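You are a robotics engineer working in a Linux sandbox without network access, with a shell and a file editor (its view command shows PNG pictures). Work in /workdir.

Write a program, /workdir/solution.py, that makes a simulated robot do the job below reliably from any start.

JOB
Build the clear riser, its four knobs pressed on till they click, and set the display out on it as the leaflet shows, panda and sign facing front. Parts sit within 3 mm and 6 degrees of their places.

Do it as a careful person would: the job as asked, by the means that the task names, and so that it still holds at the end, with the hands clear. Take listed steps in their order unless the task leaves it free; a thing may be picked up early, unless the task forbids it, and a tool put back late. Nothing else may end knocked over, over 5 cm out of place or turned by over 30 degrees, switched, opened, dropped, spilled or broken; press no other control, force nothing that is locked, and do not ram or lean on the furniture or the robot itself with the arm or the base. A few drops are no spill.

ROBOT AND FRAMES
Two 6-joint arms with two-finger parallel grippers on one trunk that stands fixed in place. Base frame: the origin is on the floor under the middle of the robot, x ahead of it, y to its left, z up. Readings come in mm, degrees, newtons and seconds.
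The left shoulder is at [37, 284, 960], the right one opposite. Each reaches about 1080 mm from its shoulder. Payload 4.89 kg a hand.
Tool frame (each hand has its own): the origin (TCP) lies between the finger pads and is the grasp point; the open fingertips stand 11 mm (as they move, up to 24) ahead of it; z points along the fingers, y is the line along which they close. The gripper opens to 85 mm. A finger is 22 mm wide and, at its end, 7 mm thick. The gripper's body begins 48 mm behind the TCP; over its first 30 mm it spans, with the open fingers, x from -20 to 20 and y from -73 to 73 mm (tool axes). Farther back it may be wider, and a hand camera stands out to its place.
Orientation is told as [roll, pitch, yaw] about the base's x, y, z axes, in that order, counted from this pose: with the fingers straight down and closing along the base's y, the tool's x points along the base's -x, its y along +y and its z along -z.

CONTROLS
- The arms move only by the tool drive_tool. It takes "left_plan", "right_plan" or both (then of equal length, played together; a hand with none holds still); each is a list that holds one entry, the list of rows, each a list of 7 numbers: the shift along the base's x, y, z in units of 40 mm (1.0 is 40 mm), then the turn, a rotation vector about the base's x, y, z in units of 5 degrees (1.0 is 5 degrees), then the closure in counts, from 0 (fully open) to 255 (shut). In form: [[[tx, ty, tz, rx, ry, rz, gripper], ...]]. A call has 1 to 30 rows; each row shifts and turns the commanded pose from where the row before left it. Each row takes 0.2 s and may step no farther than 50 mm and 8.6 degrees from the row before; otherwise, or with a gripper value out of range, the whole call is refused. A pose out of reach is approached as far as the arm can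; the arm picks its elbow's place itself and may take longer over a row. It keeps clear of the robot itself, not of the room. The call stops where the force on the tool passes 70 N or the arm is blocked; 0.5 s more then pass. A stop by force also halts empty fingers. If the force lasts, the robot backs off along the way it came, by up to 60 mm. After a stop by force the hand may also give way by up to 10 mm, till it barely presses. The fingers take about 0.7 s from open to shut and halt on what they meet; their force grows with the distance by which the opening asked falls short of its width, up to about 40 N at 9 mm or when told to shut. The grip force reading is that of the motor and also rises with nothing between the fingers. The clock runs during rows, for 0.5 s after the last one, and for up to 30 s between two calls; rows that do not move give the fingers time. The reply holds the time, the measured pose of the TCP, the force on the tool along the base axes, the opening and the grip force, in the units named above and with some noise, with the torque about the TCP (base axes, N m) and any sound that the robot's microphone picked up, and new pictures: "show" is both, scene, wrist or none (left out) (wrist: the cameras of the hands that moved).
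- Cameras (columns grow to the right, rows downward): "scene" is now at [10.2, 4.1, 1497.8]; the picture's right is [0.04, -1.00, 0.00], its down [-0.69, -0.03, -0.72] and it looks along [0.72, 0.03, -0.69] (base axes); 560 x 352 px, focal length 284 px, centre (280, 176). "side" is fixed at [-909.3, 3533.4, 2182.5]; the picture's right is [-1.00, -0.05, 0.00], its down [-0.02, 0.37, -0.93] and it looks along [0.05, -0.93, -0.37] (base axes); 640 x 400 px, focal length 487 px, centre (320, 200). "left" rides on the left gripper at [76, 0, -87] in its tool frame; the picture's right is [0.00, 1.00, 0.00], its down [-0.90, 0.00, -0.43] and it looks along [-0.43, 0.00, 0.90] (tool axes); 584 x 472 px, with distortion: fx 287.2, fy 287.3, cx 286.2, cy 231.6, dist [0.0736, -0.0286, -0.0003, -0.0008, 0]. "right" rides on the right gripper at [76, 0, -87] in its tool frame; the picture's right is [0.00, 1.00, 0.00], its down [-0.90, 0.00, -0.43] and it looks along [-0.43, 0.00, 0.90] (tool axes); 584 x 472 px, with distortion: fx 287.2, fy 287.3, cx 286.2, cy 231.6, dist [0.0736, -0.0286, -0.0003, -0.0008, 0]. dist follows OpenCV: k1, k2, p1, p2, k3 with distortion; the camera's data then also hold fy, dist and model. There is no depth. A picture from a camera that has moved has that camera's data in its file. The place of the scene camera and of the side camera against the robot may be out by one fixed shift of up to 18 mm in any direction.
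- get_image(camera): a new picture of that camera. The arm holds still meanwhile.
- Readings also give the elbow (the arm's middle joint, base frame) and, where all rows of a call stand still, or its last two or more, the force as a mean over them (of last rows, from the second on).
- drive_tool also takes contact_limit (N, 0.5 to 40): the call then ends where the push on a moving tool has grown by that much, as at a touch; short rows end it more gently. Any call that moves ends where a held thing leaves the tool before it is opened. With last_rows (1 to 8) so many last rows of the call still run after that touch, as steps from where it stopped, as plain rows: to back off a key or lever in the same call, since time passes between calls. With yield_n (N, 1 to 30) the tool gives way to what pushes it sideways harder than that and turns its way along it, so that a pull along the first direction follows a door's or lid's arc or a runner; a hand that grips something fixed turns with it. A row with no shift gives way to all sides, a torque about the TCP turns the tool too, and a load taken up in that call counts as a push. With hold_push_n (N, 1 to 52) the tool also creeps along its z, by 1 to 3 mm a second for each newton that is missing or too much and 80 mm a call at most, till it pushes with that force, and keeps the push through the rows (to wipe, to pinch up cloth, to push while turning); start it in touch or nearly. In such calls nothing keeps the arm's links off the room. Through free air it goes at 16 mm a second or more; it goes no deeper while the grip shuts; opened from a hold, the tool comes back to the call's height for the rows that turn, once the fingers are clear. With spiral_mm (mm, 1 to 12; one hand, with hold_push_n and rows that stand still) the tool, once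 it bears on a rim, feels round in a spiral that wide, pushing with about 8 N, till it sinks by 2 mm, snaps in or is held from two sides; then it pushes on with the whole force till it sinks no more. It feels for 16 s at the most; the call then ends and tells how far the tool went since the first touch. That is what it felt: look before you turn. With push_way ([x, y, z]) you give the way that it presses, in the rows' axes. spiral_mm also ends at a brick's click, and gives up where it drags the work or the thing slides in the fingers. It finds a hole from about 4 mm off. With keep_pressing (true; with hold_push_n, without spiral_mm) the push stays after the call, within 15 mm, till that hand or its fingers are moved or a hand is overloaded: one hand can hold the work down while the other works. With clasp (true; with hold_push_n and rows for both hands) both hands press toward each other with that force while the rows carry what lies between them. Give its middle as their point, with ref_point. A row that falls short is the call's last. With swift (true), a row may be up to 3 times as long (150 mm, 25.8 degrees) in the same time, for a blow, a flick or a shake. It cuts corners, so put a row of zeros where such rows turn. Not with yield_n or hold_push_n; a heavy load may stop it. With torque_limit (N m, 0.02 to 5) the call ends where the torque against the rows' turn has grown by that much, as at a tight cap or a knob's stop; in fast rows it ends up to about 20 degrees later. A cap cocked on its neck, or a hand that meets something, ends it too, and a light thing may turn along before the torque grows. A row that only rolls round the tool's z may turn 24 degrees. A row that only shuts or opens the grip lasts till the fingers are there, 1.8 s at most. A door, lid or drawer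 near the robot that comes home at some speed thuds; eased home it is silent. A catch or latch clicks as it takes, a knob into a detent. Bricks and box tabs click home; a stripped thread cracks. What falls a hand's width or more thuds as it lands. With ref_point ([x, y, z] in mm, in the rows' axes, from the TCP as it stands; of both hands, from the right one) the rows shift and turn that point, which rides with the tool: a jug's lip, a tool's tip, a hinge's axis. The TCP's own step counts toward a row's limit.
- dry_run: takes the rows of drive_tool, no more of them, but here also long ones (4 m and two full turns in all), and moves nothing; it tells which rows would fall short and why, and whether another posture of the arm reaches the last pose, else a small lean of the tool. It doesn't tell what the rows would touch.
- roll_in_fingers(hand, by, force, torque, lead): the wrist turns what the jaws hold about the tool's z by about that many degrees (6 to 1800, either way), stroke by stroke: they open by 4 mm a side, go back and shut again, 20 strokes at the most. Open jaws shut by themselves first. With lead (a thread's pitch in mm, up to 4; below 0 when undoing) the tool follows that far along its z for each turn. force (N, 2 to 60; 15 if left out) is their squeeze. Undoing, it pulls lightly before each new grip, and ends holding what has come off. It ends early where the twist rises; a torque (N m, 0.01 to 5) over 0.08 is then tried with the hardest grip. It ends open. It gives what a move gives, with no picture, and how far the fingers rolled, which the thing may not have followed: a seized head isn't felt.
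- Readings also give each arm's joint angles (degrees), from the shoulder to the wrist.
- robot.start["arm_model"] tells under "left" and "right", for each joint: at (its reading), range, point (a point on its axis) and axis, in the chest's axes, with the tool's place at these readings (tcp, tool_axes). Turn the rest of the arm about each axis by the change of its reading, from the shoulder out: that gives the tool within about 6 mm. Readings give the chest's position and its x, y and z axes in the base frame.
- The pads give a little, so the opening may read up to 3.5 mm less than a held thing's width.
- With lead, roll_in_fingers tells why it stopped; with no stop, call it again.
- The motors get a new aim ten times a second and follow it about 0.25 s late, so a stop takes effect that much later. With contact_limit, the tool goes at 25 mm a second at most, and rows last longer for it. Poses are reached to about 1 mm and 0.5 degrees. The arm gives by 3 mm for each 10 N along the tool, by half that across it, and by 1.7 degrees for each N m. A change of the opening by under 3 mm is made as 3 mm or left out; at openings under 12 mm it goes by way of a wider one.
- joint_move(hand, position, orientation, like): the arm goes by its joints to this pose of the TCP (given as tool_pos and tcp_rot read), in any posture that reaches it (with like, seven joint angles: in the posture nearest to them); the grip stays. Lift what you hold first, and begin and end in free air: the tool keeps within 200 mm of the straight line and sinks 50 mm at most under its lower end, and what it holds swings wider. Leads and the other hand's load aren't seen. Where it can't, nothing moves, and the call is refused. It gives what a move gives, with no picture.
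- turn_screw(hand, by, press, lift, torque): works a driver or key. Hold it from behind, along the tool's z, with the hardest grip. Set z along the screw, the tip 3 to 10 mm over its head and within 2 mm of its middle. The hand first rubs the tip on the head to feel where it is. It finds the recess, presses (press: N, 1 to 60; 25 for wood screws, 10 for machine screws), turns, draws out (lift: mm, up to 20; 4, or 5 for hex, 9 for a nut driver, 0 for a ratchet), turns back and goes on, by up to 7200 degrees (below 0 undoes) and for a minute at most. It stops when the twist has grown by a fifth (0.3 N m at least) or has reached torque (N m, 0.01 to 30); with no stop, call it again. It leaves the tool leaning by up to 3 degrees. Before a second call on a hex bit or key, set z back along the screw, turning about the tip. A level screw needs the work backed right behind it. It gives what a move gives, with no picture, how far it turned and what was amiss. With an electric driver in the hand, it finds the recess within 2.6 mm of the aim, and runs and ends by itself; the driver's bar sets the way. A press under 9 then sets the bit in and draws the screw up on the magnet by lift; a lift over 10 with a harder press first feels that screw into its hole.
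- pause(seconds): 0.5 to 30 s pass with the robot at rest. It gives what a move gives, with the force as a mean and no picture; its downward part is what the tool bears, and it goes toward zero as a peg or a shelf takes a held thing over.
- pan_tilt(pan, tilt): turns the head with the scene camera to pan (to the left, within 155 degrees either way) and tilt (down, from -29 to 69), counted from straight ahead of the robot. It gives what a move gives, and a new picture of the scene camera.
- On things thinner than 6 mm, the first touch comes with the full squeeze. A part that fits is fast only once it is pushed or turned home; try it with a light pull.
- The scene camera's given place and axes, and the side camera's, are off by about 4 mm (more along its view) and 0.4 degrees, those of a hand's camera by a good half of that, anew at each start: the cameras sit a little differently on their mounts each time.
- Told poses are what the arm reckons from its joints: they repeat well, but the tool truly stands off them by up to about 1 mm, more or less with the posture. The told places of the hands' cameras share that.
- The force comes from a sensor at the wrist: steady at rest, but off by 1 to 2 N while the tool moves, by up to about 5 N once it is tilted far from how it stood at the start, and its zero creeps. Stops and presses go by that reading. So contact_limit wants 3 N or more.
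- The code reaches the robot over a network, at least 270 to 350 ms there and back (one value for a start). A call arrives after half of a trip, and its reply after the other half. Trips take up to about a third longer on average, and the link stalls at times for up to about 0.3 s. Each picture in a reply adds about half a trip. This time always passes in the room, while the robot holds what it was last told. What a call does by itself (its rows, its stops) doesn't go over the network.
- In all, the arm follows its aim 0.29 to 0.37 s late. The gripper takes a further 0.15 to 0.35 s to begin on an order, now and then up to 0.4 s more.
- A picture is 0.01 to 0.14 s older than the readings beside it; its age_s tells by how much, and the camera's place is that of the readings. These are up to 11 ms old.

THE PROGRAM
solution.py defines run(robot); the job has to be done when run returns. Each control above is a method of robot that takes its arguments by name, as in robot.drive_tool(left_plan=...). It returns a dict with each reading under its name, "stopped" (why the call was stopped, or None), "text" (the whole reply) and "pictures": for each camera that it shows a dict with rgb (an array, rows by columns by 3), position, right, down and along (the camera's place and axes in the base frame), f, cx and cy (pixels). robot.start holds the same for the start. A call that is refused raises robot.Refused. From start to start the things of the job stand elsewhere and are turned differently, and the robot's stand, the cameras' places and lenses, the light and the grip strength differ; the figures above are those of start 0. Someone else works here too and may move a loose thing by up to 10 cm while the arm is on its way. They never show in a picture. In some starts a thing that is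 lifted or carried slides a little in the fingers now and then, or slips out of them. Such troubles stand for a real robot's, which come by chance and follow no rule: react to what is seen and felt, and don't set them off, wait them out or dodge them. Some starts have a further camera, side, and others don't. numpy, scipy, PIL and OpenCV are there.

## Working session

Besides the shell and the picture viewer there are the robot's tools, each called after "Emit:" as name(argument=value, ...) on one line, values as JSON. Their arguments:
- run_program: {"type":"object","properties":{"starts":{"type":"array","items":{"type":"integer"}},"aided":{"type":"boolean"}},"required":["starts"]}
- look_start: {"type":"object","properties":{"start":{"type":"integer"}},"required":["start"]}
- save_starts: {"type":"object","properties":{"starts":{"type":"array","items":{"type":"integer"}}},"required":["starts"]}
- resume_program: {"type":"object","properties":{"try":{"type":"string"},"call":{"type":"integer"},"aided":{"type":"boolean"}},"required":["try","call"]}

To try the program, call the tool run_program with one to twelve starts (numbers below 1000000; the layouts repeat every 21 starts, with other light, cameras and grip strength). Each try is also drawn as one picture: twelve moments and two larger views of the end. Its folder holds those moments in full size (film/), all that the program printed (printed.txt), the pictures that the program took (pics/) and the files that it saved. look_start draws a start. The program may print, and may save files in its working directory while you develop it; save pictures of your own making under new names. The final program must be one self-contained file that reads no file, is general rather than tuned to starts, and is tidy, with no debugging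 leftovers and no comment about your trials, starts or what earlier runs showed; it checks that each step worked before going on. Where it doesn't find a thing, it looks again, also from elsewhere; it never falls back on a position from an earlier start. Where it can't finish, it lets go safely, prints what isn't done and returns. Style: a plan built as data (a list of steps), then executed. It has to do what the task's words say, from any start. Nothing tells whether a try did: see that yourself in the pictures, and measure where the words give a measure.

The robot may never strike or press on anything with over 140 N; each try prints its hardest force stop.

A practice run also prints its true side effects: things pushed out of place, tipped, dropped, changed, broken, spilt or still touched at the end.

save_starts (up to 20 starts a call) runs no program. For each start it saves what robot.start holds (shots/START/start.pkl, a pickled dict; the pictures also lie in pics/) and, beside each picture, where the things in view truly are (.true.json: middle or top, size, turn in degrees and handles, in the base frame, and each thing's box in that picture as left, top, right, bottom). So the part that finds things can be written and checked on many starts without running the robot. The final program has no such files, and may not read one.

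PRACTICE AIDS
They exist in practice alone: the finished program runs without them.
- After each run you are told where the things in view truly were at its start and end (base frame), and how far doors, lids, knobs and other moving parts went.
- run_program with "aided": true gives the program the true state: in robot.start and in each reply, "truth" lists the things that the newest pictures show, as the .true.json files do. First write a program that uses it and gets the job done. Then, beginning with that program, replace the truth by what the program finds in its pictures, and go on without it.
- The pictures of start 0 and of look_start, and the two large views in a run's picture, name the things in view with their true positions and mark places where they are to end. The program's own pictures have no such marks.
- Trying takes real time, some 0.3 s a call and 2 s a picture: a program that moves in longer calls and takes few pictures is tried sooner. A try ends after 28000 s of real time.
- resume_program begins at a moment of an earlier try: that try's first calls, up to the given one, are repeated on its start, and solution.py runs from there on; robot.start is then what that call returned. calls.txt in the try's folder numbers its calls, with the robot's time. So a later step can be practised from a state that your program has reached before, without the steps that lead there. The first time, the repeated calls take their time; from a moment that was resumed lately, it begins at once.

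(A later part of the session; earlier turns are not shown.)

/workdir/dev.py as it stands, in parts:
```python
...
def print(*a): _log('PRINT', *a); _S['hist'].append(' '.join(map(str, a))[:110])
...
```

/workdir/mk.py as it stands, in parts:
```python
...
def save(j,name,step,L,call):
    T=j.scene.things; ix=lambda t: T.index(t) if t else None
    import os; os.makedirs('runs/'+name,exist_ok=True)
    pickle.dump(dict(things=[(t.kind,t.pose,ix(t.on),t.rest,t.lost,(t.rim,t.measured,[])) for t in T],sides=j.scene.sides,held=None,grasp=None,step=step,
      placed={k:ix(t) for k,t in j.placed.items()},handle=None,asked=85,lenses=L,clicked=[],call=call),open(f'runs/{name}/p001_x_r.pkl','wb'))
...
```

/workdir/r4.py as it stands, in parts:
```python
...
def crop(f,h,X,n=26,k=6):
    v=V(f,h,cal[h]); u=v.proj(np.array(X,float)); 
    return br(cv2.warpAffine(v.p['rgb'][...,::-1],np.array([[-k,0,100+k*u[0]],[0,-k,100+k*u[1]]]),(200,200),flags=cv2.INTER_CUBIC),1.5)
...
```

Emit:
run_program(starts=[192,193,194,195,196,197,198,199,200,201,202,203], aided=false)

```text
start 192: the program ran to its end; ended at 1147 s after 442 calls; force stops 0; side effects: none; picture: runs/067_start192/film.png
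truly, at the start (base frame, mm): riser plinth middle [879.0, -38.0, 756.0], turned -87.0 degrees; riser post middle [910.0, 384.0, 801.0], turned -84.0 degrees; riser post middle [915.0, 337.0, 801.0], turned -84.0 degrees; riser post middle [920.0, 289.0, 801.0], turned -84.0 degrees; riser post middle [926.0, 241.0, 801.0], turned -84.0 degrees; clear riser deck middle [690.0, -38.0, 755.0], turned -90.0 degrees; small cocoa tub middle [1060.0, -174.0, 784.0], turned 88.0 degrees; small cocoa tub middle [933.0, -379.0, 784.0], turned 168.0 degrees; panda ornament middle [742.0, -440.0, 780.0], turned -159.0 degrees; oblong sweet dish middle [846.0, -344.0, 750.0], turned -179.0 degrees; foil truffle middle [810.0, -425.0, 750.0], turned -88.0 degrees; foil truffle middle [1017.0, -425.0, 750.0], turned 54.0 degrees; foil truffle middle [673.0, -436.0, 750.0], turned -13.0 degrees; roast sample tin middle [703.0, 196.0, 771.0], turned 15.0 degrees; roast sample tin middle [707.0, 340.0, 771.0], turned 28.0 degrees; roast sample tin middle [995.0, 249.0, 771.0], turned 15.0 degrees
truly, at the end (base frame, mm): riser plinth middle [802.0, -40.0, 756.0], turned -89.0 degrees; riser post middle [802.0, -202.0, 803.0], turned -119.0 degrees; riser post middle [797.0, 123.0, 803.0], turned -89.0 degrees; riser post middle [878.0, -201.0, 803.0], turned -134.0 degrees; riser post middle [874.0, 124.0, 803.0], turned -89.0 degrees; clear riser deck middle [837.0, -38.0, 860.0], turned -89.0 degrees; small cocoa tub middle [833.0, 73.0, 894.0], turned 91.0 degrees; small cocoa tub middle [834.0, 4.0, 894.0], turned -89.0 degrees; panda ornament middle [835.0, -68.0, 890.0], turned -89.0 degrees; oblong sweet dish middle [835.0, -143.0, 860.0], turned -89.0 degrees; foil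 truffle middle [834.0, -143.0, 864.0], turned -42.0 degrees; foil truffle middle [864.0, -143.0, 864.0], turned 74.0 degrees; foil truffle middle [807.0, -145.0, 864.0], turned 3.0 degrees; roast sample tin middle [742.0, 85.0, 777.0], turned 1.0 degrees; roast sample tin middle [743.0, 14.0, 777.0], turned -1.0 degrees; roast sample tin middle [743.0, -56.0, 777.0], turned -28.0 degrees
set knob 4 on its post: the knob is not where it was; trying again
The riser is built and the display is set out.

start 193: the program ran to its end; ended at 1321 s after 510 calls; force stops 0; side effects: none; picture: runs/067_start193/film.png
truly, at the start (base frame, mm): riser plinth middle [884.0, 151.0, 756.0], turned -85.0 degrees; riser post middle [947.0, 544.0, 801.0], turned -88.0 degrees; riser post middle [950.0, 448.0, 801.0], turned -88.0 degrees; riser post middle [952.0, 400.0, 801.0], turned -88.0 degrees; clear riser deck middle [683.0, 71.0, 755.0], turned -92.0 degrees; small cocoa tub middle [972.0, -314.0, 784.0], turned 75.0 degrees; small cocoa tub middle [801.0, -259.0, 784.0], turned 12.0 degrees; panda ornament middle [717.0, -374.0, 780.0], turned -178.0 degrees; oblong sweet dish middle [852.0, -119.0, 750.0], turned 84.0 degrees; foil truffle middle [1003.0, -121.0, 750.0], turned 87.0 degrees; foil truffle middle [715.0, -293.0, 750.0], turned -11.0 degrees; foil truffle middle [730.0, -238.0, 750.0], turned -97.0 degrees; roast sample tin middle [952.0, 662.0, 771.0], turned 32.0 degrees; roast sample tin middle [730.0, 471.0, 771.0], turned 39.0 degrees; roast sample tin middle [800.0, 601.0, 771.0], turned -165.0 degrees; cocoa sign middle [661.0, -201.0, 776.0], turned -115.0 degrees
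truly, at the end (base frame, mm): riser plinth middle [800.0, 113.0, 756.0], turned -89.0 degrees; riser post middle [801.0, -50.0, 803.0], turned -134.0 degrees; riser post middle [795.0, 276.0, 803.0], turned -104.0 degrees; riser post middle [877.0, -48.0, 803.0], turned -164.0 degrees; clear riser deck middle [835.0, 114.0, 860.0], turned -89.0 degrees; small cocoa tub middle [831.0, 224.0, 894.0], turned 91.0 degrees; small cocoa tub middle [831.0, 157.0, 894.0], turned 91.0 degrees; panda ornament middle [833.0, 87.0, 890.0], turned -89.0 degrees; oblong sweet dish middle [835.0, 11.0, 860.0], turned 91.0 degrees; foil truffle middle [836.0, 12.0, 864.0], turned 166.0 degrees; foil truffle middle [865.0, 11.0, 864.0], turned 7.0 degrees; foil truffle middle [805.0, 10.0, 864.0], turned -77.0 degrees; roast sample tin middle [739.0, 237.0, 777.0], turned 18.0 degrees; roast sample tin middle [740.0, 166.0, 777.0], turned 10.0 degrees; roast sample tin middle [741.0, 97.0, 777.0], turned 151.0 degrees; cocoa sign middle [742.0, 3.0, 790.0], turned -89.0 degrees
lay truffle 1 in the dish: the fingers did not close on the truffle as they should; trying again
lay truffle 1 in the dish: the truffle is not where it was put; trying again
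The riser is built and the display is set out.

start 194: the program ran to its end; ended at 1080 s after 429 calls; force stops 0; side effects: none; picture: runs/067_start194/film.png
truly, at the start (base frame, mm): riser plinth middle [873.0, -53.0, 756.0], turned -88.0 degrees; riser post middle [926.0, 346.0, 801.0], turned -94.0 degrees; riser post middle [923.0, 298.0, 801.0], turned -94.0 degrees; riser post middle [920.0, 251.0, 801.0], turned -94.0 degrees; riser post middle [917.0, 203.0, 801.0], turned -94.0 degrees; clear riser deck middle [685.0, -33.0, 755.0], turned -89.0 degrees; small cocoa tub middle [977.0, -318.0, 784.0], turned 6.0 degrees; small cocoa tub middle [677.0, -525.0, 784.0], turned -95.0 degrees; panda ornament middle [833.0, -313.0, 780.0], turned 145.0 degrees; oblong sweet dish middle [946.0, -425.0, 750.0], turned -15.0 degrees; foil truffle middle [1023.0, -213.0, 750.0], turned 121.0 degrees; foil truffle middle [693.0, -262.0, 750.0], turned 57.0 degrees; foil truffle middle [875.0, -454.0, 750.0], turned -3.0 degrees; roast sample tin middle [763.0, 355.0, 771.0], turned 117.0 degrees; roast sample tin middle [697.0, 335.0, 771.0], turned -49.0 degrees; roast sample tin middle [1003.0, 240.0, 771.0], turned -119.0 degrees
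truly, at the end (base frame, mm): riser plinth middle [806.0, -38.0, 756.0], turned -90.0 degrees; riser post middle [805.0, -200.0, 803.0], turned -134.0 degrees; riser post middle [803.0, 126.0, 803.0], turned -105.0 degrees; riser post middle [881.0, -200.0, 803.0], turned -134.0 degrees; riser post middle [878.0, 126.0, 803.0], turned -105.0 degrees; clear riser deck middle [841.0, -37.0, 860.0], turned -90.0 degrees; small cocoa tub middle [837.0, 76.0, 894.0], turned 90.0 degrees; small cocoa tub middle [838.0, 6.0, 894.0], turned -90.0 degrees; panda ornament middle [840.0, -66.0, 890.0], turned -89.0 degrees; oblong sweet dish middle [841.0, -141.0, 860.0], turned -90.0 degrees; foil truffle middle [870.0, -141.0, 864.0], turned 105.0 degrees; foil truffle middle [841.0, -140.0, 864.0], turned 86.0 degrees; foil truffle middle [812.0, -142.0, 864.0], turned 21.0 degrees; roast sample tin middle [745.0, 88.0, 777.0], turned 103.0 degrees; roast sample tin middle [747.0, 17.0, 777.0], turned -80.0 degrees; roast sample tin middle [747.0, -53.0, 777.0], turned -164.0 degrees
The riser is built and the display is set out.

start 195: the program ran to its end; ended at 1313 s after 499 calls; force stops 0; side effects: none; picture: runs/067_start195/film.png
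truly, at the start (base frame, mm): riser plinth middle [885.0, -33.0, 756.0], turned -87.0 degrees; riser post middle [930.0, 358.0, 801.0], turned -88.0 degrees; riser post middle [931.0, 310.0, 801.0], turned -88.0 degrees; riser post middle [933.0, 262.0, 801.0], turned -88.0 degrees; riser post middle [934.0, 214.0, 801.0], turned -88.0 degrees; clear riser deck middle [672.0, -51.0, 755.0], turned -89.0 degrees; small cocoa tub middle [841.0, -503.0, 784.0], turned 95.0 degrees; small cocoa tub middle [850.0, -407.0, 784.0], turned -45.0 degrees; panda ornament middle [813.0, -302.0, 780.0], turned -164.0 degrees; oblong sweet dish middle [958.0, -344.0, 750.0], turned -30.0 degrees; foil truffle middle [699.0, -500.0, 750.0], turned 53.0 degrees; foil truffle middle [731.0, -312.0, 750.0], turned -170.0 degrees; foil truffle middle [777.0, -383.0, 750.0], turned 49.0 degrees; roast sample tin middle [737.0, 443.0, 771.0], turned -21.0 degrees; roast sample tin middle [761.0, 272.0, 771.0], turned 4.0 degrees; roast sample tin middle [680.0, 369.0, 771.0], turned 160.0 degrees
truly, at the end (base frame, mm): riser plinth middle [807.0, -11.0, 756.0], turned -89.0 degrees; riser post middle [807.0, -174.0, 803.0], turned -159.0 degrees; riser post middle [803.0, 152.0, 803.0], turned -104.0 degrees; riser post middle [883.0, -173.0, 803.0], turned -151.0 degrees; riser post middle [879.0, 153.0, 803.0], turned -83.0 degrees; clear riser deck middle [842.0, -10.0, 860.0], turned -89.0 degrees; small cocoa tub middle [838.0, 101.0, 894.0], turned 90.0 degrees; small cocoa tub middle [839.0, 32.0, 894.0], turned -89.0 degrees; panda ornament middle [840.0, -39.0, 890.0], turned -93.0 degrees; oblong sweet dish middle [841.0, -115.0, 860.0], turned -90.0 degrees;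 foil truffle middle [870.0, -114.0, 864.0], turned 102.0 degrees; foil truffle middle [841.0, -114.0, 864.0], turned -155.0 degrees; foil truffle middle [812.0, -115.0, 864.0], turned 67.0 degrees; roast sample tin middle [746.0, 113.0, 777.0], turned -35.0 degrees; roast sample tin middle [748.0, 43.0, 777.0], turned -10.0 degrees; roast sample tin middle [748.0, -27.0, 777.0], turned 116.0 degrees
stand post 2 in the plinth: the post slipped out of the fingers; trying again
stand post 4 in the plinth: the post slipped out of the fingers; trying again
set the green tub on its mark: the green tub slipped out of the fingers; trying again
The riser is built and the display is set out.

start 196: the program ran to its end; ended at 1066 s after 409 calls; force stops 0; side effects: none; picture: runs/067_start196/film.png
truly, at the start (base frame, mm): riser plinth middle [865.0, -21.0, 756.0], turned -91.0 degrees; riser post middle [902.0, 451.0, 801.0], turned -87.0 degrees; riser post middle [904.0, 403.0, 801.0], turned -87.0 degrees; riser post middle [907.0, 355.0, 801.0], turned -87.0 degrees; riser post middle [909.0, 307.0, 801.0], turned -87.0 degrees; clear riser deck middle [678.0, 46.0, 755.0], turned -94.0 degrees; small cocoa tub middle [788.0, -397.0, 784.0], turned -48.0 degrees; small cocoa tub middle [656.0, -419.0, 784.0], turned -171.0 degrees; panda ornament middle [871.0, -351.0, 780.0], turned 104.0 degrees; oblong sweet dish middle [1058.0, -297.0, 750.0], turned 175.0 degrees; foil truffle middle [943.0, -277.0, 750.0], turned -143.0 degrees; foil truffle middle [1013.0, -386.0, 750.0], turned -180.0 degrees; foil truffle middle [912.0, -417.0, 750.0], turned -93.0 degrees; roast sample tin middle [694.0, 343.0, 771.0], turned 82.0 degrees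; roast sample tin middle [696.0, 276.0, 771.0], turned -31.0 degrees; roast sample tin middle [807.0, 493.0, 771.0], turned -12.0 degrees
truly, at the end (base frame, mm): riser plinth middle [804.0, 20.0, 756.0], turned -90.0 degrees; riser post middle [800.0, -143.0, 803.0], turned -121.0 degrees; riser post middle [802.0, 183.0, 803.0], turned -105.0 degrees; riser post middle [876.0, -143.0, 803.0], turned -136.0 degrees; riser post middle [878.0, 183.0, 803.0], turned -90.0 degrees; clear riser deck middle [839.0, 20.0, 860.0], turned -90.0 degrees; small cocoa tub middle [837.0, 132.0, 894.0], turned -90.0 degrees; small cocoa tub middle [836.0, 63.0, 894.0], turned -90.0 degrees; panda ornament middle [836.0, -8.0, 890.0], turned -91.0 degrees; oblong sweet dish middle [836.0, -84.0, 860.0], turned -91.0 degrees; foil truffle middle [836.0, -84.0, 864.0], turned -128.0 degrees; foil truffle middle [865.0, -83.0, 864.0], turned -165.0 degrees; foil truffle middle [807.0, -83.0, 864.0], turned -64.0 degrees; roast sample tin middle [745.0, 146.0, 777.0], turned 22.0 degrees; roast sample tin middle [745.0, 76.0, 777.0], turned -46.0 degrees; roast sample tin middle [744.0, 5.0, 777.0], turned -57.0 degrees
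The riser is built and the display is set out.

start 197: the program ran to its end; ended at 1122 s after 436 calls; force stops 0; side effects: none; picture: runs/067_start197/film.png
truly, at the start (base frame, mm): riser plinth middle [863.0, 41.0, 756.0], turned -91.0 degrees; riser post middle [970.0, 463.0, 801.0], turned -107.0 degrees; riser post middle [957.0, 417.0, 801.0], turned -107.0 degrees; riser post middle [943.0, 371.0, 801.0], turned -107.0 degrees; riser post middle [929.0, 325.0, 801.0], turned -107.0 degrees; clear riser deck middle [679.0, 57.0, 755.0], turned -89.0 degrees; small cocoa tub middle [898.0, -401.0, 784.0], turned 128.0 degrees; small cocoa tub middle [796.0, -337.0, 784.0], turned 56.0 degrees; panda ornament middle [684.0, -174.0, 780.0], turned 160.0 degrees; oblong sweet dish middle [903.0, -241.0, 750.0], turned -82.0 degrees; foil truffle middle [802.0, -417.0, 750.0], turned -132.0 degrees; foil truffle middle [651.0, -275.0, 750.0], turned -36.0 degrees; foil truffle middle [842.0, -480.0, 750.0], turned 173.0 degrees; roast sample tin middle [773.0, 341.0, 771.0], turned -169.0 degrees; roast sample tin middle [858.0, 456.0, 771.0], turned -63.0 degrees; roast sample tin middle [697.0, 459.0, 771.0], turned 175.0 degrees
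truly, at the end (base frame, mm): riser plinth middle [799.0, 50.0, 756.0], turned -90.0 degrees; riser post middle [796.0, -114.0, 803.0], turned -150.0 degrees; riser post middle [796.0, 213.0, 803.0], turned -119.0 degrees; riser post middle [873.0, -113.0, 803.0], turned -165.0 degrees; riser post middle [872.0, 213.0, 803.0], turned -120.0 degrees; clear riser deck middle [834.0, 50.0, 860.0], turned -90.0 degrees; small cocoa tub middle [832.0, 162.0, 894.0], turned 90.0 degrees; small cocoa tub middle [830.0, 92.0, 894.0], turned 90.0 degrees; panda ornament middle [831.0, 21.0, 890.0], turned -89.0 degrees; oblong sweet dish middle [831.0, -54.0, 860.0], turned -90.0 degrees; roast sample tin middle [740.0, 175.0, 777.0], turned 176.0 degrees; roast sample tin middle [739.0, 104.0, 777.0], turned -93.0 degrees; roast sample tin middle [739.0, 34.0, 777.0], turned 129.0 degrees; cocoa sign middle [739.0, -61.0, 790.0], turned -90.0 degrees; riser knob middle [872.0, 213.0, 859.0], turned -90.0 degrees; riser knob middle [873.0, -113.0, 859.0], turned -126.0 degrees
set the red tub on its mark: the red tub is not where it was; trying again
The riser is built and the display is set out.

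start 198: the program ran to its end; ended at 1161 s after 435 calls; force stops 0; side effects: none; picture: runs/067_start198/film.png
truly, at the start (base frame, mm): riser plinth middle [868.0, 160.0, 756.0], turned -88.0 degrees; riser post middle [930.0, 543.0, 801.0], turned -90.0 degrees; riser post middle [930.0, 495.0, 801.0], turned -90.0 degrees; riser post middle [930.0, 447.0, 801.0], turned -90.0 degrees; riser post middle [930.0, 399.0, 801.0], turned -90.0 degrees; clear riser deck middle [679.0, 146.0, 755.0], turned -93.0 degrees; small cocoa tub middle [777.0, -241.0, 784.0], turned -162.0 degrees; small cocoa tub middle [1050.0, -4.0, 784.0], turned -148.0 degrees; panda ornament middle [710.0, -342.0, 780.0], turned 80.0 degrees; oblong sweet dish middle [833.0, -131.0, 750.0], turned -102.0 degrees; foil truffle middle [929.0, -337.0, 750.0], turned -25.0 degrees; foil truffle middle [714.0, -112.0, 750.0], turned -139.0 degrees; foil truffle middle [882.0, -364.0, 750.0], turned -139.0 degrees; roast sample tin middle [1003.0, 465.0, 771.0], turned -16.0 degrees; roast sample tin middle [1004.0, 602.0, 771.0], turned -48.0 degrees; roast sample tin middle [688.0, 537.0, 771.0], turned -92.0 degrees
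truly, at the end (base frame, mm): riser plinth middle [809.0, 123.0, 756.0], turned -89.0 degrees; riser post middle [810.0, -39.0, 803.0], turned -134.0 degrees; riser post middle [804.0, 286.0, 803.0], turned -104.0 degrees; riser post middle [886.0, -38.0, 803.0], turned -164.0 degrees; riser post middle [880.0, 288.0, 803.0], turned -104.0 degrees; clear riser deck middle [845.0, 124.0, 860.0], turned -89.0 degrees; small cocoa tub middle [840.0, 235.0, 894.0], turned -89.0 degrees; small cocoa tub middle [842.0, 166.0, 894.0], turned -90.0 degrees; panda ornament middle [843.0, 95.0, 890.0], turned -88.0 degrees; oblong sweet dish middle [845.0, 20.0, 860.0], turned 91.0 degrees; foil truffle middle [846.0, 21.0, 864.0], turned -138.0 degrees; foil truffle middle [816.0, 21.0, 864.0], turned -124.0 degrees; roast sample tin middle [747.0, 247.0, 777.0], turned -30.0 degrees; roast sample tin middle [750.0, 178.0, 777.0], turned -62.0 degrees; roast sample tin middle [750.0, 107.0, 777.0], turned -135.0 degrees; cocoa sign middle [751.0, 12.0, 790.0], turned -89.0 degrees
set the dish on its mark: the dish slipped out of the fingers; trying again
The riser is built and the display is set out.

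start 199: the program ran to its end; ended at 1334 s after 503 calls; force stops 0; side effects: none; picture: runs/067_start199/film.png
truly, at the start (base frame, mm): riser plinth middle [879.0, -82.0, 756.0], turned -88.0 degrees; riser post middle [926.0, 342.0, 801.0], turned -90.0 degrees; riser post middle [926.0, 294.0, 801.0], turned -90.0 degrees; riser post middle [926.0, 246.0, 801.0], turned -90.0 degrees; riser post middle [926.0, 198.0, 801.0], turned -90.0 degrees; clear riser deck middle [679.0, -59.0, 755.0], turned -94.0 degrees; small cocoa tub middle [659.0, -307.0, 784.0], turned 81.0 degrees; small cocoa tub middle [929.0, -353.0, 784.0], turned 166.0 degrees; panda ornament middle [995.0, -523.0, 780.0], turned 15.0 degrees; oblong sweet dish middle [770.0, -337.0, 750.0], turned -99.0 degrees; foil truffle middle [924.0, -545.0, 750.0], turned -28.0 degrees; foil truffle middle [1087.0, -240.0, 750.0], turned -71.0 degrees; foil truffle middle [686.0, -568.0, 750.0], turned -59.0 degrees; roast sample tin middle [733.0, 293.0, 771.0], turned -134.0 degrees; roast sample tin middle [848.0, 405.0, 771.0], turned -91.0 degrees; roast sample tin middle [1002.0, 275.0, 771.0], turned -15.0 degrees
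truly, at the end (base frame, mm): riser plinth middle [802.0, -42.0, 756.0], turned -90.0 degrees; riser post middle [799.0, -204.0, 803.0], turned -136.0 degrees; riser post middle [801.0, 121.0, 803.0], turned -105.0 degrees; riser post middle [875.0, -205.0, 803.0], turned -165.0 degrees; riser post middle [876.0, 121.0, 803.0], turned -90.0 degrees; clear riser deck middle [837.0, -42.0, 860.0], turned -90.0 degrees; small cocoa tub middle [835.0, 70.0, 894.0], turned 90.0 degrees; small cocoa tub middle [834.0, 0.0, 894.0], turned -90.0 degrees; panda ornament middle [834.0, -70.0, 890.0], turned -90.0 degrees; oblong sweet dish middle [835.0, -145.0, 860.0], turned -90.0 degrees; foil truffle middle [805.0, -145.0, 864.0], turned -16.0 degrees; foil truffle middle [835.0, -146.0, 864.0], turned -6.0 degrees; foil truffle middle [865.0, -144.0, 864.0], turned -15.0 degrees; roast sample tin middle [744.0, 83.0, 777.0], turned -150.0 degrees; roast sample tin middle [743.0, 13.0, 777.0], turned -128.0 degrees; roast sample tin middle [743.0, -57.0, 777.0], turned -60.0 degrees
set the red tub on its mark: the red tub slipped out of the fingers; trying again
The riser is built and the display is set out.

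start 200: the program ran to its end; ended at 1168 s after 451 calls; force stops 0; side effects: none; picture: runs/067_start200/film.png
truly, at the start (base frame, mm): riser plinth middle [902.0, 46.0, 756.0], turned -84.0 degrees; riser post middle [973.0, 454.0, 801.0], turned -107.0 degrees; riser post middle [959.0, 408.0, 801.0], turned -107.0 degrees; riser post middle [945.0, 362.0, 801.0], turned -107.0 degrees; riser post middle [931.0, 317.0, 801.0], turned -107.0 degrees; clear riser deck middle [683.0, 16.0, 755.0], turned -91.0 degrees; small cocoa tub middle [1014.0, -379.0, 784.0], turned 84.0 degrees; small cocoa tub middle [858.0, -400.0, 784.0], turned 72.0 degrees; panda ornament middle [641.0, -237.0, 780.0], turned 44.0 degrees; oblong sweet dish middle [828.0, -221.0, 750.0], turned 86.0 degrees; foil truffle middle [654.0, -432.0, 750.0], turned 106.0 degrees; foil truffle middle [1060.0, -166.0, 750.0], turned 11.0 degrees; foil truffle middle [907.0, -325.0, 750.0], turned 112.0 degrees; roast sample tin middle [652.0, 303.0, 771.0], turned -32.0 degrees; roast sample tin middle [776.0, 437.0, 771.0], turned -52.0 degrees; roast sample tin middle [779.0, 338.0, 771.0], turned 149.0 degrees
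truly, at the end (base frame, mm): riser plinth middle [802.0, 14.0, 756.0], turned -89.0 degrees; riser post middle [802.0, -149.0, 803.0], turned -106.0 degrees; riser post middle [795.0, 177.0, 803.0], turned -118.0 degrees; riser post middle [878.0, -147.0, 803.0], turned -178.0 degrees; riser post middle [871.0, 179.0, 803.0], turned -115.0 degrees; clear riser deck middle [836.0, 15.0, 860.0], turned -89.0 degrees; small cocoa tub middle [832.0, 127.0, 894.0], turned 91.0 degrees; small cocoa tub middle [834.0, 57.0, 894.0], turned 91.0 degrees; panda ornament middle [835.0, -13.0, 890.0], turned -88.0 degrees; oblong sweet dish middle [836.0, -88.0, 860.0], turned 91.0 degrees; foil truffle middle [836.0, -88.0, 864.0], turned 86.0 degrees; foil truffle middle [807.0, -87.0, 864.0], turned 111.0 degrees; roast sample tin middle [739.0, 139.0, 777.0], turned -45.0 degrees; roast sample tin middle [741.0, 68.0, 777.0], turned -81.0 degrees; roast sample tin middle [743.0, -2.0, 777.0], turned 105.0 degrees; cocoa sign middle [744.0, -97.0, 790.0], turned -89.0 degrees
stand post 4 in the plinth: the post slipped out of the fingers; trying again
The riser is built and the display is set out.

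start 201: the program ran to its end; ended at 1130 s after 439 calls; force stops 0; side effects: none; picture: runs/067_start201/film.png
truly, at the start (base frame, mm): riser plinth middle [899.0, 6.0, 756.0], turned -84.0 degrees; riser post middle [956.0, 406.0, 801.0], turned -117.0 degrees; riser post middle [934.0, 363.0, 801.0], turned -117.0 degrees; riser post middle [912.0, 320.0, 801.0], turned -117.0 degrees; clear riser deck middle [684.0, 4.0, 755.0], turned -86.0 degrees; small cocoa tub middle [924.0, -241.0, 784.0], turned -80.0 degrees; small cocoa tub middle [745.0, -460.0, 784.0], turned 82.0 degrees; panda ornament middle [660.0, -250.0, 780.0], turned -177.0 degrees; oblong sweet dish middle [840.0, -370.0, 750.0], turned -171.0 degrees; foil truffle middle [1047.0, -221.0, 750.0], turned 85.0 degrees; foil truffle middle [622.0, -331.0, 750.0], turned 33.0 degrees; foil truffle middle [961.0, -365.0, 750.0], turned 94.0 degrees; roast sample tin middle [689.0, 517.0, 771.0], turned -92.0 degrees; roast sample tin middle [636.0, 395.0, 771.0], turned -30.0 degrees; roast sample tin middle [731.0, 243.0, 771.0], turned -105.0 degrees; cocoa sign middle [684.0, -346.0, 776.0], turned -77.0 degrees
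truly, at the end (base frame, mm): riser plinth middle [803.0, 11.0, 756.0], turned -89.0 degrees; riser post middle [802.0, -151.0, 803.0], turned -150.0 degrees; riser post middle [799.0, 174.0, 803.0], turned -134.0 degrees; riser post middle [878.0, -151.0, 803.0], turned -150.0 degrees; riser post middle [875.0, 175.0, 803.0], turned -135.0 degrees; clear riser deck middle [838.0, 11.0, 860.0], turned -89.0 degrees; small cocoa tub middle [834.0, 124.0, 894.0], turned -90.0 degrees; small cocoa tub middle [834.0, 54.0, 894.0], turned 91.0 degrees; panda ornament middle [836.0, -16.0, 890.0], turned -90.0 degrees; oblong sweet dish middle [837.0, -92.0, 860.0], turned -90.0 degrees; foil truffle middle [836.0, -92.0, 864.0], turned 161.0 degrees; foil truffle middle [867.0, -92.0, 864.0], turned 105.0 degrees; roast sample tin middle [742.0, 136.0, 777.0], turned -107.0 degrees; roast sample tin middle [743.0, 65.0, 777.0], turned -59.0 degrees; roast sample tin middle [743.0, -4.0, 777.0], turned -150.0 degrees; cocoa sign middle [745.0, -100.0, 790.0], turned -90.0 degrees
The riser is built and the display is set out.

start 202: the program ran to its end; ended at 1394 s after 534 calls; force stops 0; side effects: none; picture: runs/067_start202/film.png
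truly, at the start (base frame, mm): riser plinth middle [1009.0, -108.0, 756.0], turned -170.0 degrees; riser post middle [941.0, 372.0, 801.0], turned -102.0 degrees; riser post middle [931.0, 325.0, 801.0], turned -102.0 degrees; riser post middle [921.0, 278.0, 801.0], turned -102.0 degrees; riser post middle [911.0, 231.0, 801.0], turned -102.0 degrees; clear riser deck middle [690.0, 36.0, 755.0], turned -90.0 degrees; small cocoa tub middle [650.0, -211.0, 784.0], turned 112.0 degrees; small cocoa tub middle [755.0, -475.0, 784.0], turned -90.0 degrees; panda ornament middle [737.0, -272.0, 780.0], turned -63.0 degrees; oblong sweet dish middle [835.0, -365.0, 750.0], turned 82.0 degrees; foil truffle middle [950.0, -472.0, 750.0], turned -77.0 degrees; foil truffle middle [601.0, -108.0, 750.0], turned -79.0 degrees; foil truffle middle [749.0, -393.0, 750.0], turned 155.0 degrees; roast sample tin middle [653.0, 380.0, 771.0], turned -5.0 degrees; roast sample tin middle [791.0, 489.0, 771.0], turned 13.0 degrees; roast sample tin middle [805.0, 200.0, 771.0], turned 44.0 degrees
truly, at the end (base frame, mm): riser plinth middle [802.0, -21.0, 756.0], turned -92.0 degrees; riser post middle [795.0, -183.0, 803.0], turned -137.0 degrees; riser post middle [805.0, 142.0, 803.0], turned -121.0 degrees; riser post middle [871.0, -186.0, 803.0], turned 179.0 degrees; clear riser deck middle [837.0, -21.0, 860.0], turned -92.0 degrees; small cocoa tub middle [839.0, 91.0, 894.0], turned 88.0 degrees; small cocoa tub middle [836.0, 22.0, 894.0], turned -92.0 degrees; panda ornament middle [834.0, -50.0, 890.0], turned -92.0 degrees; oblong sweet dish middle [832.0, -124.0, 860.0], turned 88.0 degrees; foil truffle middle [861.0, -124.0, 864.0], turned -47.0 degrees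; roast sample tin middle [747.0, 107.0, 777.0], turned -26.0 degrees; roast sample tin middle [745.0, 36.0, 777.0], turned -19.0 degrees; roast sample tin middle [742.0, -33.0, 777.0], turned 57.0 degrees; cocoa sign middle [739.0, -128.0, 790.0], turned -92.0 degrees; riser knob middle [881.0, 140.0, 859.0], turned -147.0 degrees; riser knob middle [871.0, -186.0, 859.0], turned -93.0 degrees
draw the plinth within reach: the plinth is not where it was; trying again
stand the sign in its slot: the sign slipped out of the fingers; trying again
set the yellow tin in its socket: the yellow tin is not where it was; trying again
The riser is built and the display is set out.

start 203: the program ran to its end; ended at 1199 s after 472 calls; force stops 0; side effects: none; picture: runs/067_start203/film.png
truly, at the start (base frame, mm): riser plinth middle [864.0, 37.0, 756.0], turned -89.0 degrees; riser post middle [942.0, 489.0, 801.0], turned -87.0 degrees; riser post middle [944.0, 441.0, 801.0], turned -87.0 degrees; riser post middle [947.0, 393.0, 801.0], turned -87.0 degrees; riser post middle [950.0, 346.0, 801.0], turned -87.0 degrees; clear riser deck middle [682.0, 41.0, 755.0], turned -94.0 degrees; small cocoa tub middle [1092.0, -207.0, 784.0], turned 73.0 degrees; small cocoa tub middle [883.0, -325.0, 784.0], turned 129.0 degrees; panda ornament middle [963.0, -440.0, 780.0], turned -172.0 degrees; oblong sweet dish middle [718.0, -218.0, 750.0], turned -84.0 degrees; foil truffle middle [907.0, -198.0, 750.0], turned 55.0 degrees; foil truffle middle [758.0, -366.0, 750.0], turned 70.0 degrees; foil truffle middle [1039.0, -336.0, 750.0], turned 180.0 degrees; roast sample tin middle [783.0, 536.0, 771.0], turned 44.0 degrees; roast sample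 tin middle [746.0, 451.0, 771.0], turned 39.0 degrees; roast sample tin middle [752.0, 365.0, 771.0], turned -37.0 degrees
truly, at the end (base frame, mm): riser plinth middle [806.0, 52.0, 756.0], turned -90.0 degrees; riser post middle [804.0, -111.0, 803.0], turned -113.0 degrees; riser post middle [802.0, 215.0, 803.0], turned -104.0 degrees; riser post middle [880.0, -110.0, 803.0], turned -150.0 degrees; riser post middle [878.0, 216.0, 803.0], turned -90.0 degrees; clear riser deck middle [840.0, 51.0, 860.0], turned -90.0 degrees; small cocoa tub middle [837.0, 164.0, 894.0], turned 91.0 degrees; small cocoa tub middle [840.0, 95.0, 894.0], turned 90.0 degrees; panda ornament middle [838.0, 23.0, 890.0], turned -90.0 degrees; oblong sweet dish middle [840.0, -52.0, 860.0], turned -90.0 degrees; roast sample tin middle [746.0, 177.0, 777.0], turned 30.0 degrees; roast sample tin middle [746.0, 107.0, 777.0], turned 7.0 degrees; roast sample tin middle [747.0, 36.0, 777.0], turned -81.0 degrees; cocoa sign middle [746.0, -59.0, 790.0], turned -90.0 degrees; riser knob middle [878.0, 216.0, 859.0], turned -99.0 degrees; riser knob middle [880.0, -110.0, 859.0], turned -134.0 degrees
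The riser is built and the display is set out.
```

```bash
cd /workdir && cat > grade067.py <<'EOF'
import numpy as np
R={
192:dict(p=(802,-40),posts=[(802,-202),(797,123),(878,-201),(874,124)],deck=(837,-38),g=(833,73),r=(834,4),panda=(835,-68),dish=(835,-143),tr=[(834,-143),(864,-143),(807,-145)],tins=[(742,85),(743,14),(743,-56)]),
193:dict(p=(800,113),posts=[(801,-50),(795,276)],deck=(835,114),g=(831,224),r=(831,157),panda=(833,87),dish=(835,11),tr=[(836,12),(865,11),(805,10)],tins=[(739,237),(740,166),(741,97)],sign=(742,3)),
194:dict(p=(806,-38),posts=[(805,-200),(803,126),(881,-200),(878,126)],deck=(841,-37),g=(837,76),r=(838,6),panda=(840,-66),dish=(841,-141),tr=[(870,-141),(841,-140),(812,-142)],tins=[(745,88),(747,17),(747,-53)]),
195:dict(p=(807,-11),posts=[(807,-174),(803,152),(883,-173),(879,153)],deck=(842,-10),g=(838,101),r=(839,32),panda=(840,-39),dish=(841,-115),tr=[(870,-114),(841,-114),(812,-115)],tins=[(746,113),(748,43),(748,-27)]),
196:dict(p=(804,20),posts=[(800,-143),(802,183),(876,-143),(878,183)],deck=(839,20),g=(837,132),r=(836,63),panda=(836,-8),dish=(836,-84),tr=[(836,-84),(865,-83),(807,-83)],tins=[(745,146),(745,76),(744,5)]),
197:dict(p=(799,50),posts=[(796,-114),(796,213),(873,-113),(872,213)],deck=(834,50),g=(832,162),r=(830,92),panda=(831,21),dish=(831,-54),tr=[],tins=[(740,175),(739,104),(739,34)],sign=(739,-61)),
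198:dict(p=(809,123),posts=[(810,-39),(804,286),(886,-38),(880,288)],deck=(845,124),g=(840,235),r=(842,166),panda=(843,95),dish=(845,20),tr=[(846,21),(816,21)],tins=[(747,247),(750,178),(750,107)],sign=(751,12)),
199:dict(p=(802,-42),posts=[(799,-204),(801,121),(875,-205),(876,121)],deck=(837,-42),g=(835,70),r=(834,0),panda=(834,-70),dish=(835,-145),tr=[(805,-145),(835,-146),(865,-144)],tins=[(744,83),(743,13),(743,-57)]),
200:dict(p=(802,14),posts=[(802,-149),(795,177),(878,-147),(871,179)],deck=(836,15),g=(832,127),r=(834,57),panda=(835,-13),dish=(836,-88),tr=[(836,-88),(807,-87)],tins=[(739,139),(741,68),(743,-2)],sign=(744,-97)),
201:dict(p=(803,11),posts=[(802,-151),(799,174),(878,-151),(875,175)],deck=(838,11),g=(834,124),r=(834,54),panda=(836,-16),dish=(837,-92),tr=[(836,-92),(867,-92)],tins=[(742,136),(743,65),(743,-4)],sign=(745,-100)),
202:dict(p=(802,-21),posts=[(795,-183),(805,142),(871,-186),(881,140)],deck=(837,-21),g=(839,91),r=(836,22),panda=(834,-50),dish=(832,-124),tr=[(861,-124)],tins=[(747,107),(745,36),(742,-33)],sign=(739,-128)),
203:dict(p=(806,52),posts=[(804,-111),(802,215),(880,-110),(878,216)],deck=(840,51),g=(837,164),r=(840,95),panda=(838,23),dish=(840,-52),tr=[],tins=[(746,177),(746,107),(747,36)],sign=(746,-59)),
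}
for s,d in R.items():
    P=np.array(d['posts'],float); ey=(P[1::2]-P[::2]).sum(0); ey/=np.linalg.norm(ey); ex=np.array([ey[1],-ey[0]])
    o=np.array(d['deck'],float); p=np.array(d['p'],float); n=np.linalg.norm
    out=[]
    for k,(a,b) in dict(g=(-3.1,112),r=(-3.1,43),panda=(-3.1,-28.1),dish=(-3.1,-103.2)).items():
        out.append(f"{k} {n(d[k]-(o+a*ex+b*ey)):.1f}")
    out.append('tins '+' '.join('%.1f'%n(t-(p-60*ex+b*ey)) for t,b in zip(d['tins'],(125,55,-15))))
    if 'sign' in d: out.append('sign %.1f'%n(d['sign']-(p-60*ex-110*ey)))
    for t in d['tr']:
        out.append(f"tr {min(n(np.array(t)-(np.array(d['dish'])+a*ex)) for a in (0,29,-29)):.1f}")
    print(s,*out,sep='  ')
EOF
python grade067.py
python - <<'EOF'
from PIL import Image, ImageDraw
ims=[]
for s in range(192,204):
    im=Image.open(f'/workdir/runs/067_start{s}/film.png').convert('RGB')
    c=im.crop((190,700,450,900)).resize((520,400),Image.LANCZOS); ImageDraw.Draw(c).text((4,4),str(s),fill=(255,0,0)); ims.append(c)
M=Image.new('RGB',(520*4,400*3))
for i,c in enumerate(ims): M.paste(c,(i%4*520,i//4*400))
M.save('/workdir/v/end067.png'); print(im.size)
EOF
ls runs/067_start197 runs/067_start197/film; ls runs/067_start197/pics | tail -6; tail -3 runs/067_start197/calls.txt
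```

```text
192  g 1.1  r 1.2  panda 2.0  dish 1.8  tins 1.9 1.8 0.8  tr 1.0  tr 0.4  tr 1.9
193  g 2.2  r 0.1  panda 1.3  dish 1.2  tins 1.3 1.3 0.7  sign 1.1  tr 1.4  tr 1.1  tr 1.1
194  g 1.0  r 0.4  panda 2.1  dish 2.4  tins 1.5 1.5 1.0  tr 0.2  tr 1.0  tr 0.8
195  g 1.1  r 1.1  panda 1.1  dish 2.0  tins 0.6 1.7 0.9  tr 0.6  tr 1.0  tr 0.4
196  g 0.4  r 0.2  panda 0.3  dish 1.1  tins 0.7 0.9 0.4  tr 0.0  tr 1.2  tr 0.8
197  g 1.3  r 1.3  panda 0.9  dish 0.8  tins 1.2 0.9 0.9  sign 0.9
198  g 0.9  r 1.3  panda 1.0  dish 1.4  tins 0.3 2.3 0.7  sign 0.1  tr 1.4  tr 1.5
199  g 0.6  r 1.0  panda 0.2  dish 1.6  tins 1.4 0.8 1.1  tr 1.0  tr 1.0  tr 1.5
200  g 1.5  r 2.2  panda 1.5  dish 0.9  tins 1.4 0.3 0.7  sign 0.5  tr 0.0  tr 1.6
201  g 1.0  r 0.5  panda 1.4  dish 1.2  tins 0.6 0.7 0.6  sign 1.1  tr 1.0  tr 1.0
202  g 1.7  r 0.8  panda 1.4  dish 1.3  tins 1.7 1.3 1.2  sign 1.2  tr 0.9
203  g 1.3  r 3.5  panda 0.9  dish 2.5  tins 0.9 0.5 1.1  sign 0.9
(1280, 1000)
runs/067_start197:
calls.txt
film
film.png
pics
printed.txt
solution.py

runs/067_start197/film:
00_0s.png
01_47s.png
02_80s.png
03_126s.png
04_203s.png
05_257s.png
06_369s.png
07_456s.png
08_637s.png
09_878s.png
10_977s.png
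11_1122s.png
483_right.json
483_right.png
485_right.json
485_right.png
487_right.json
487_right.png
434 1116.9 s drive_tool
435 1117.2 s get_image
436 1122.0 s drive_tool
```

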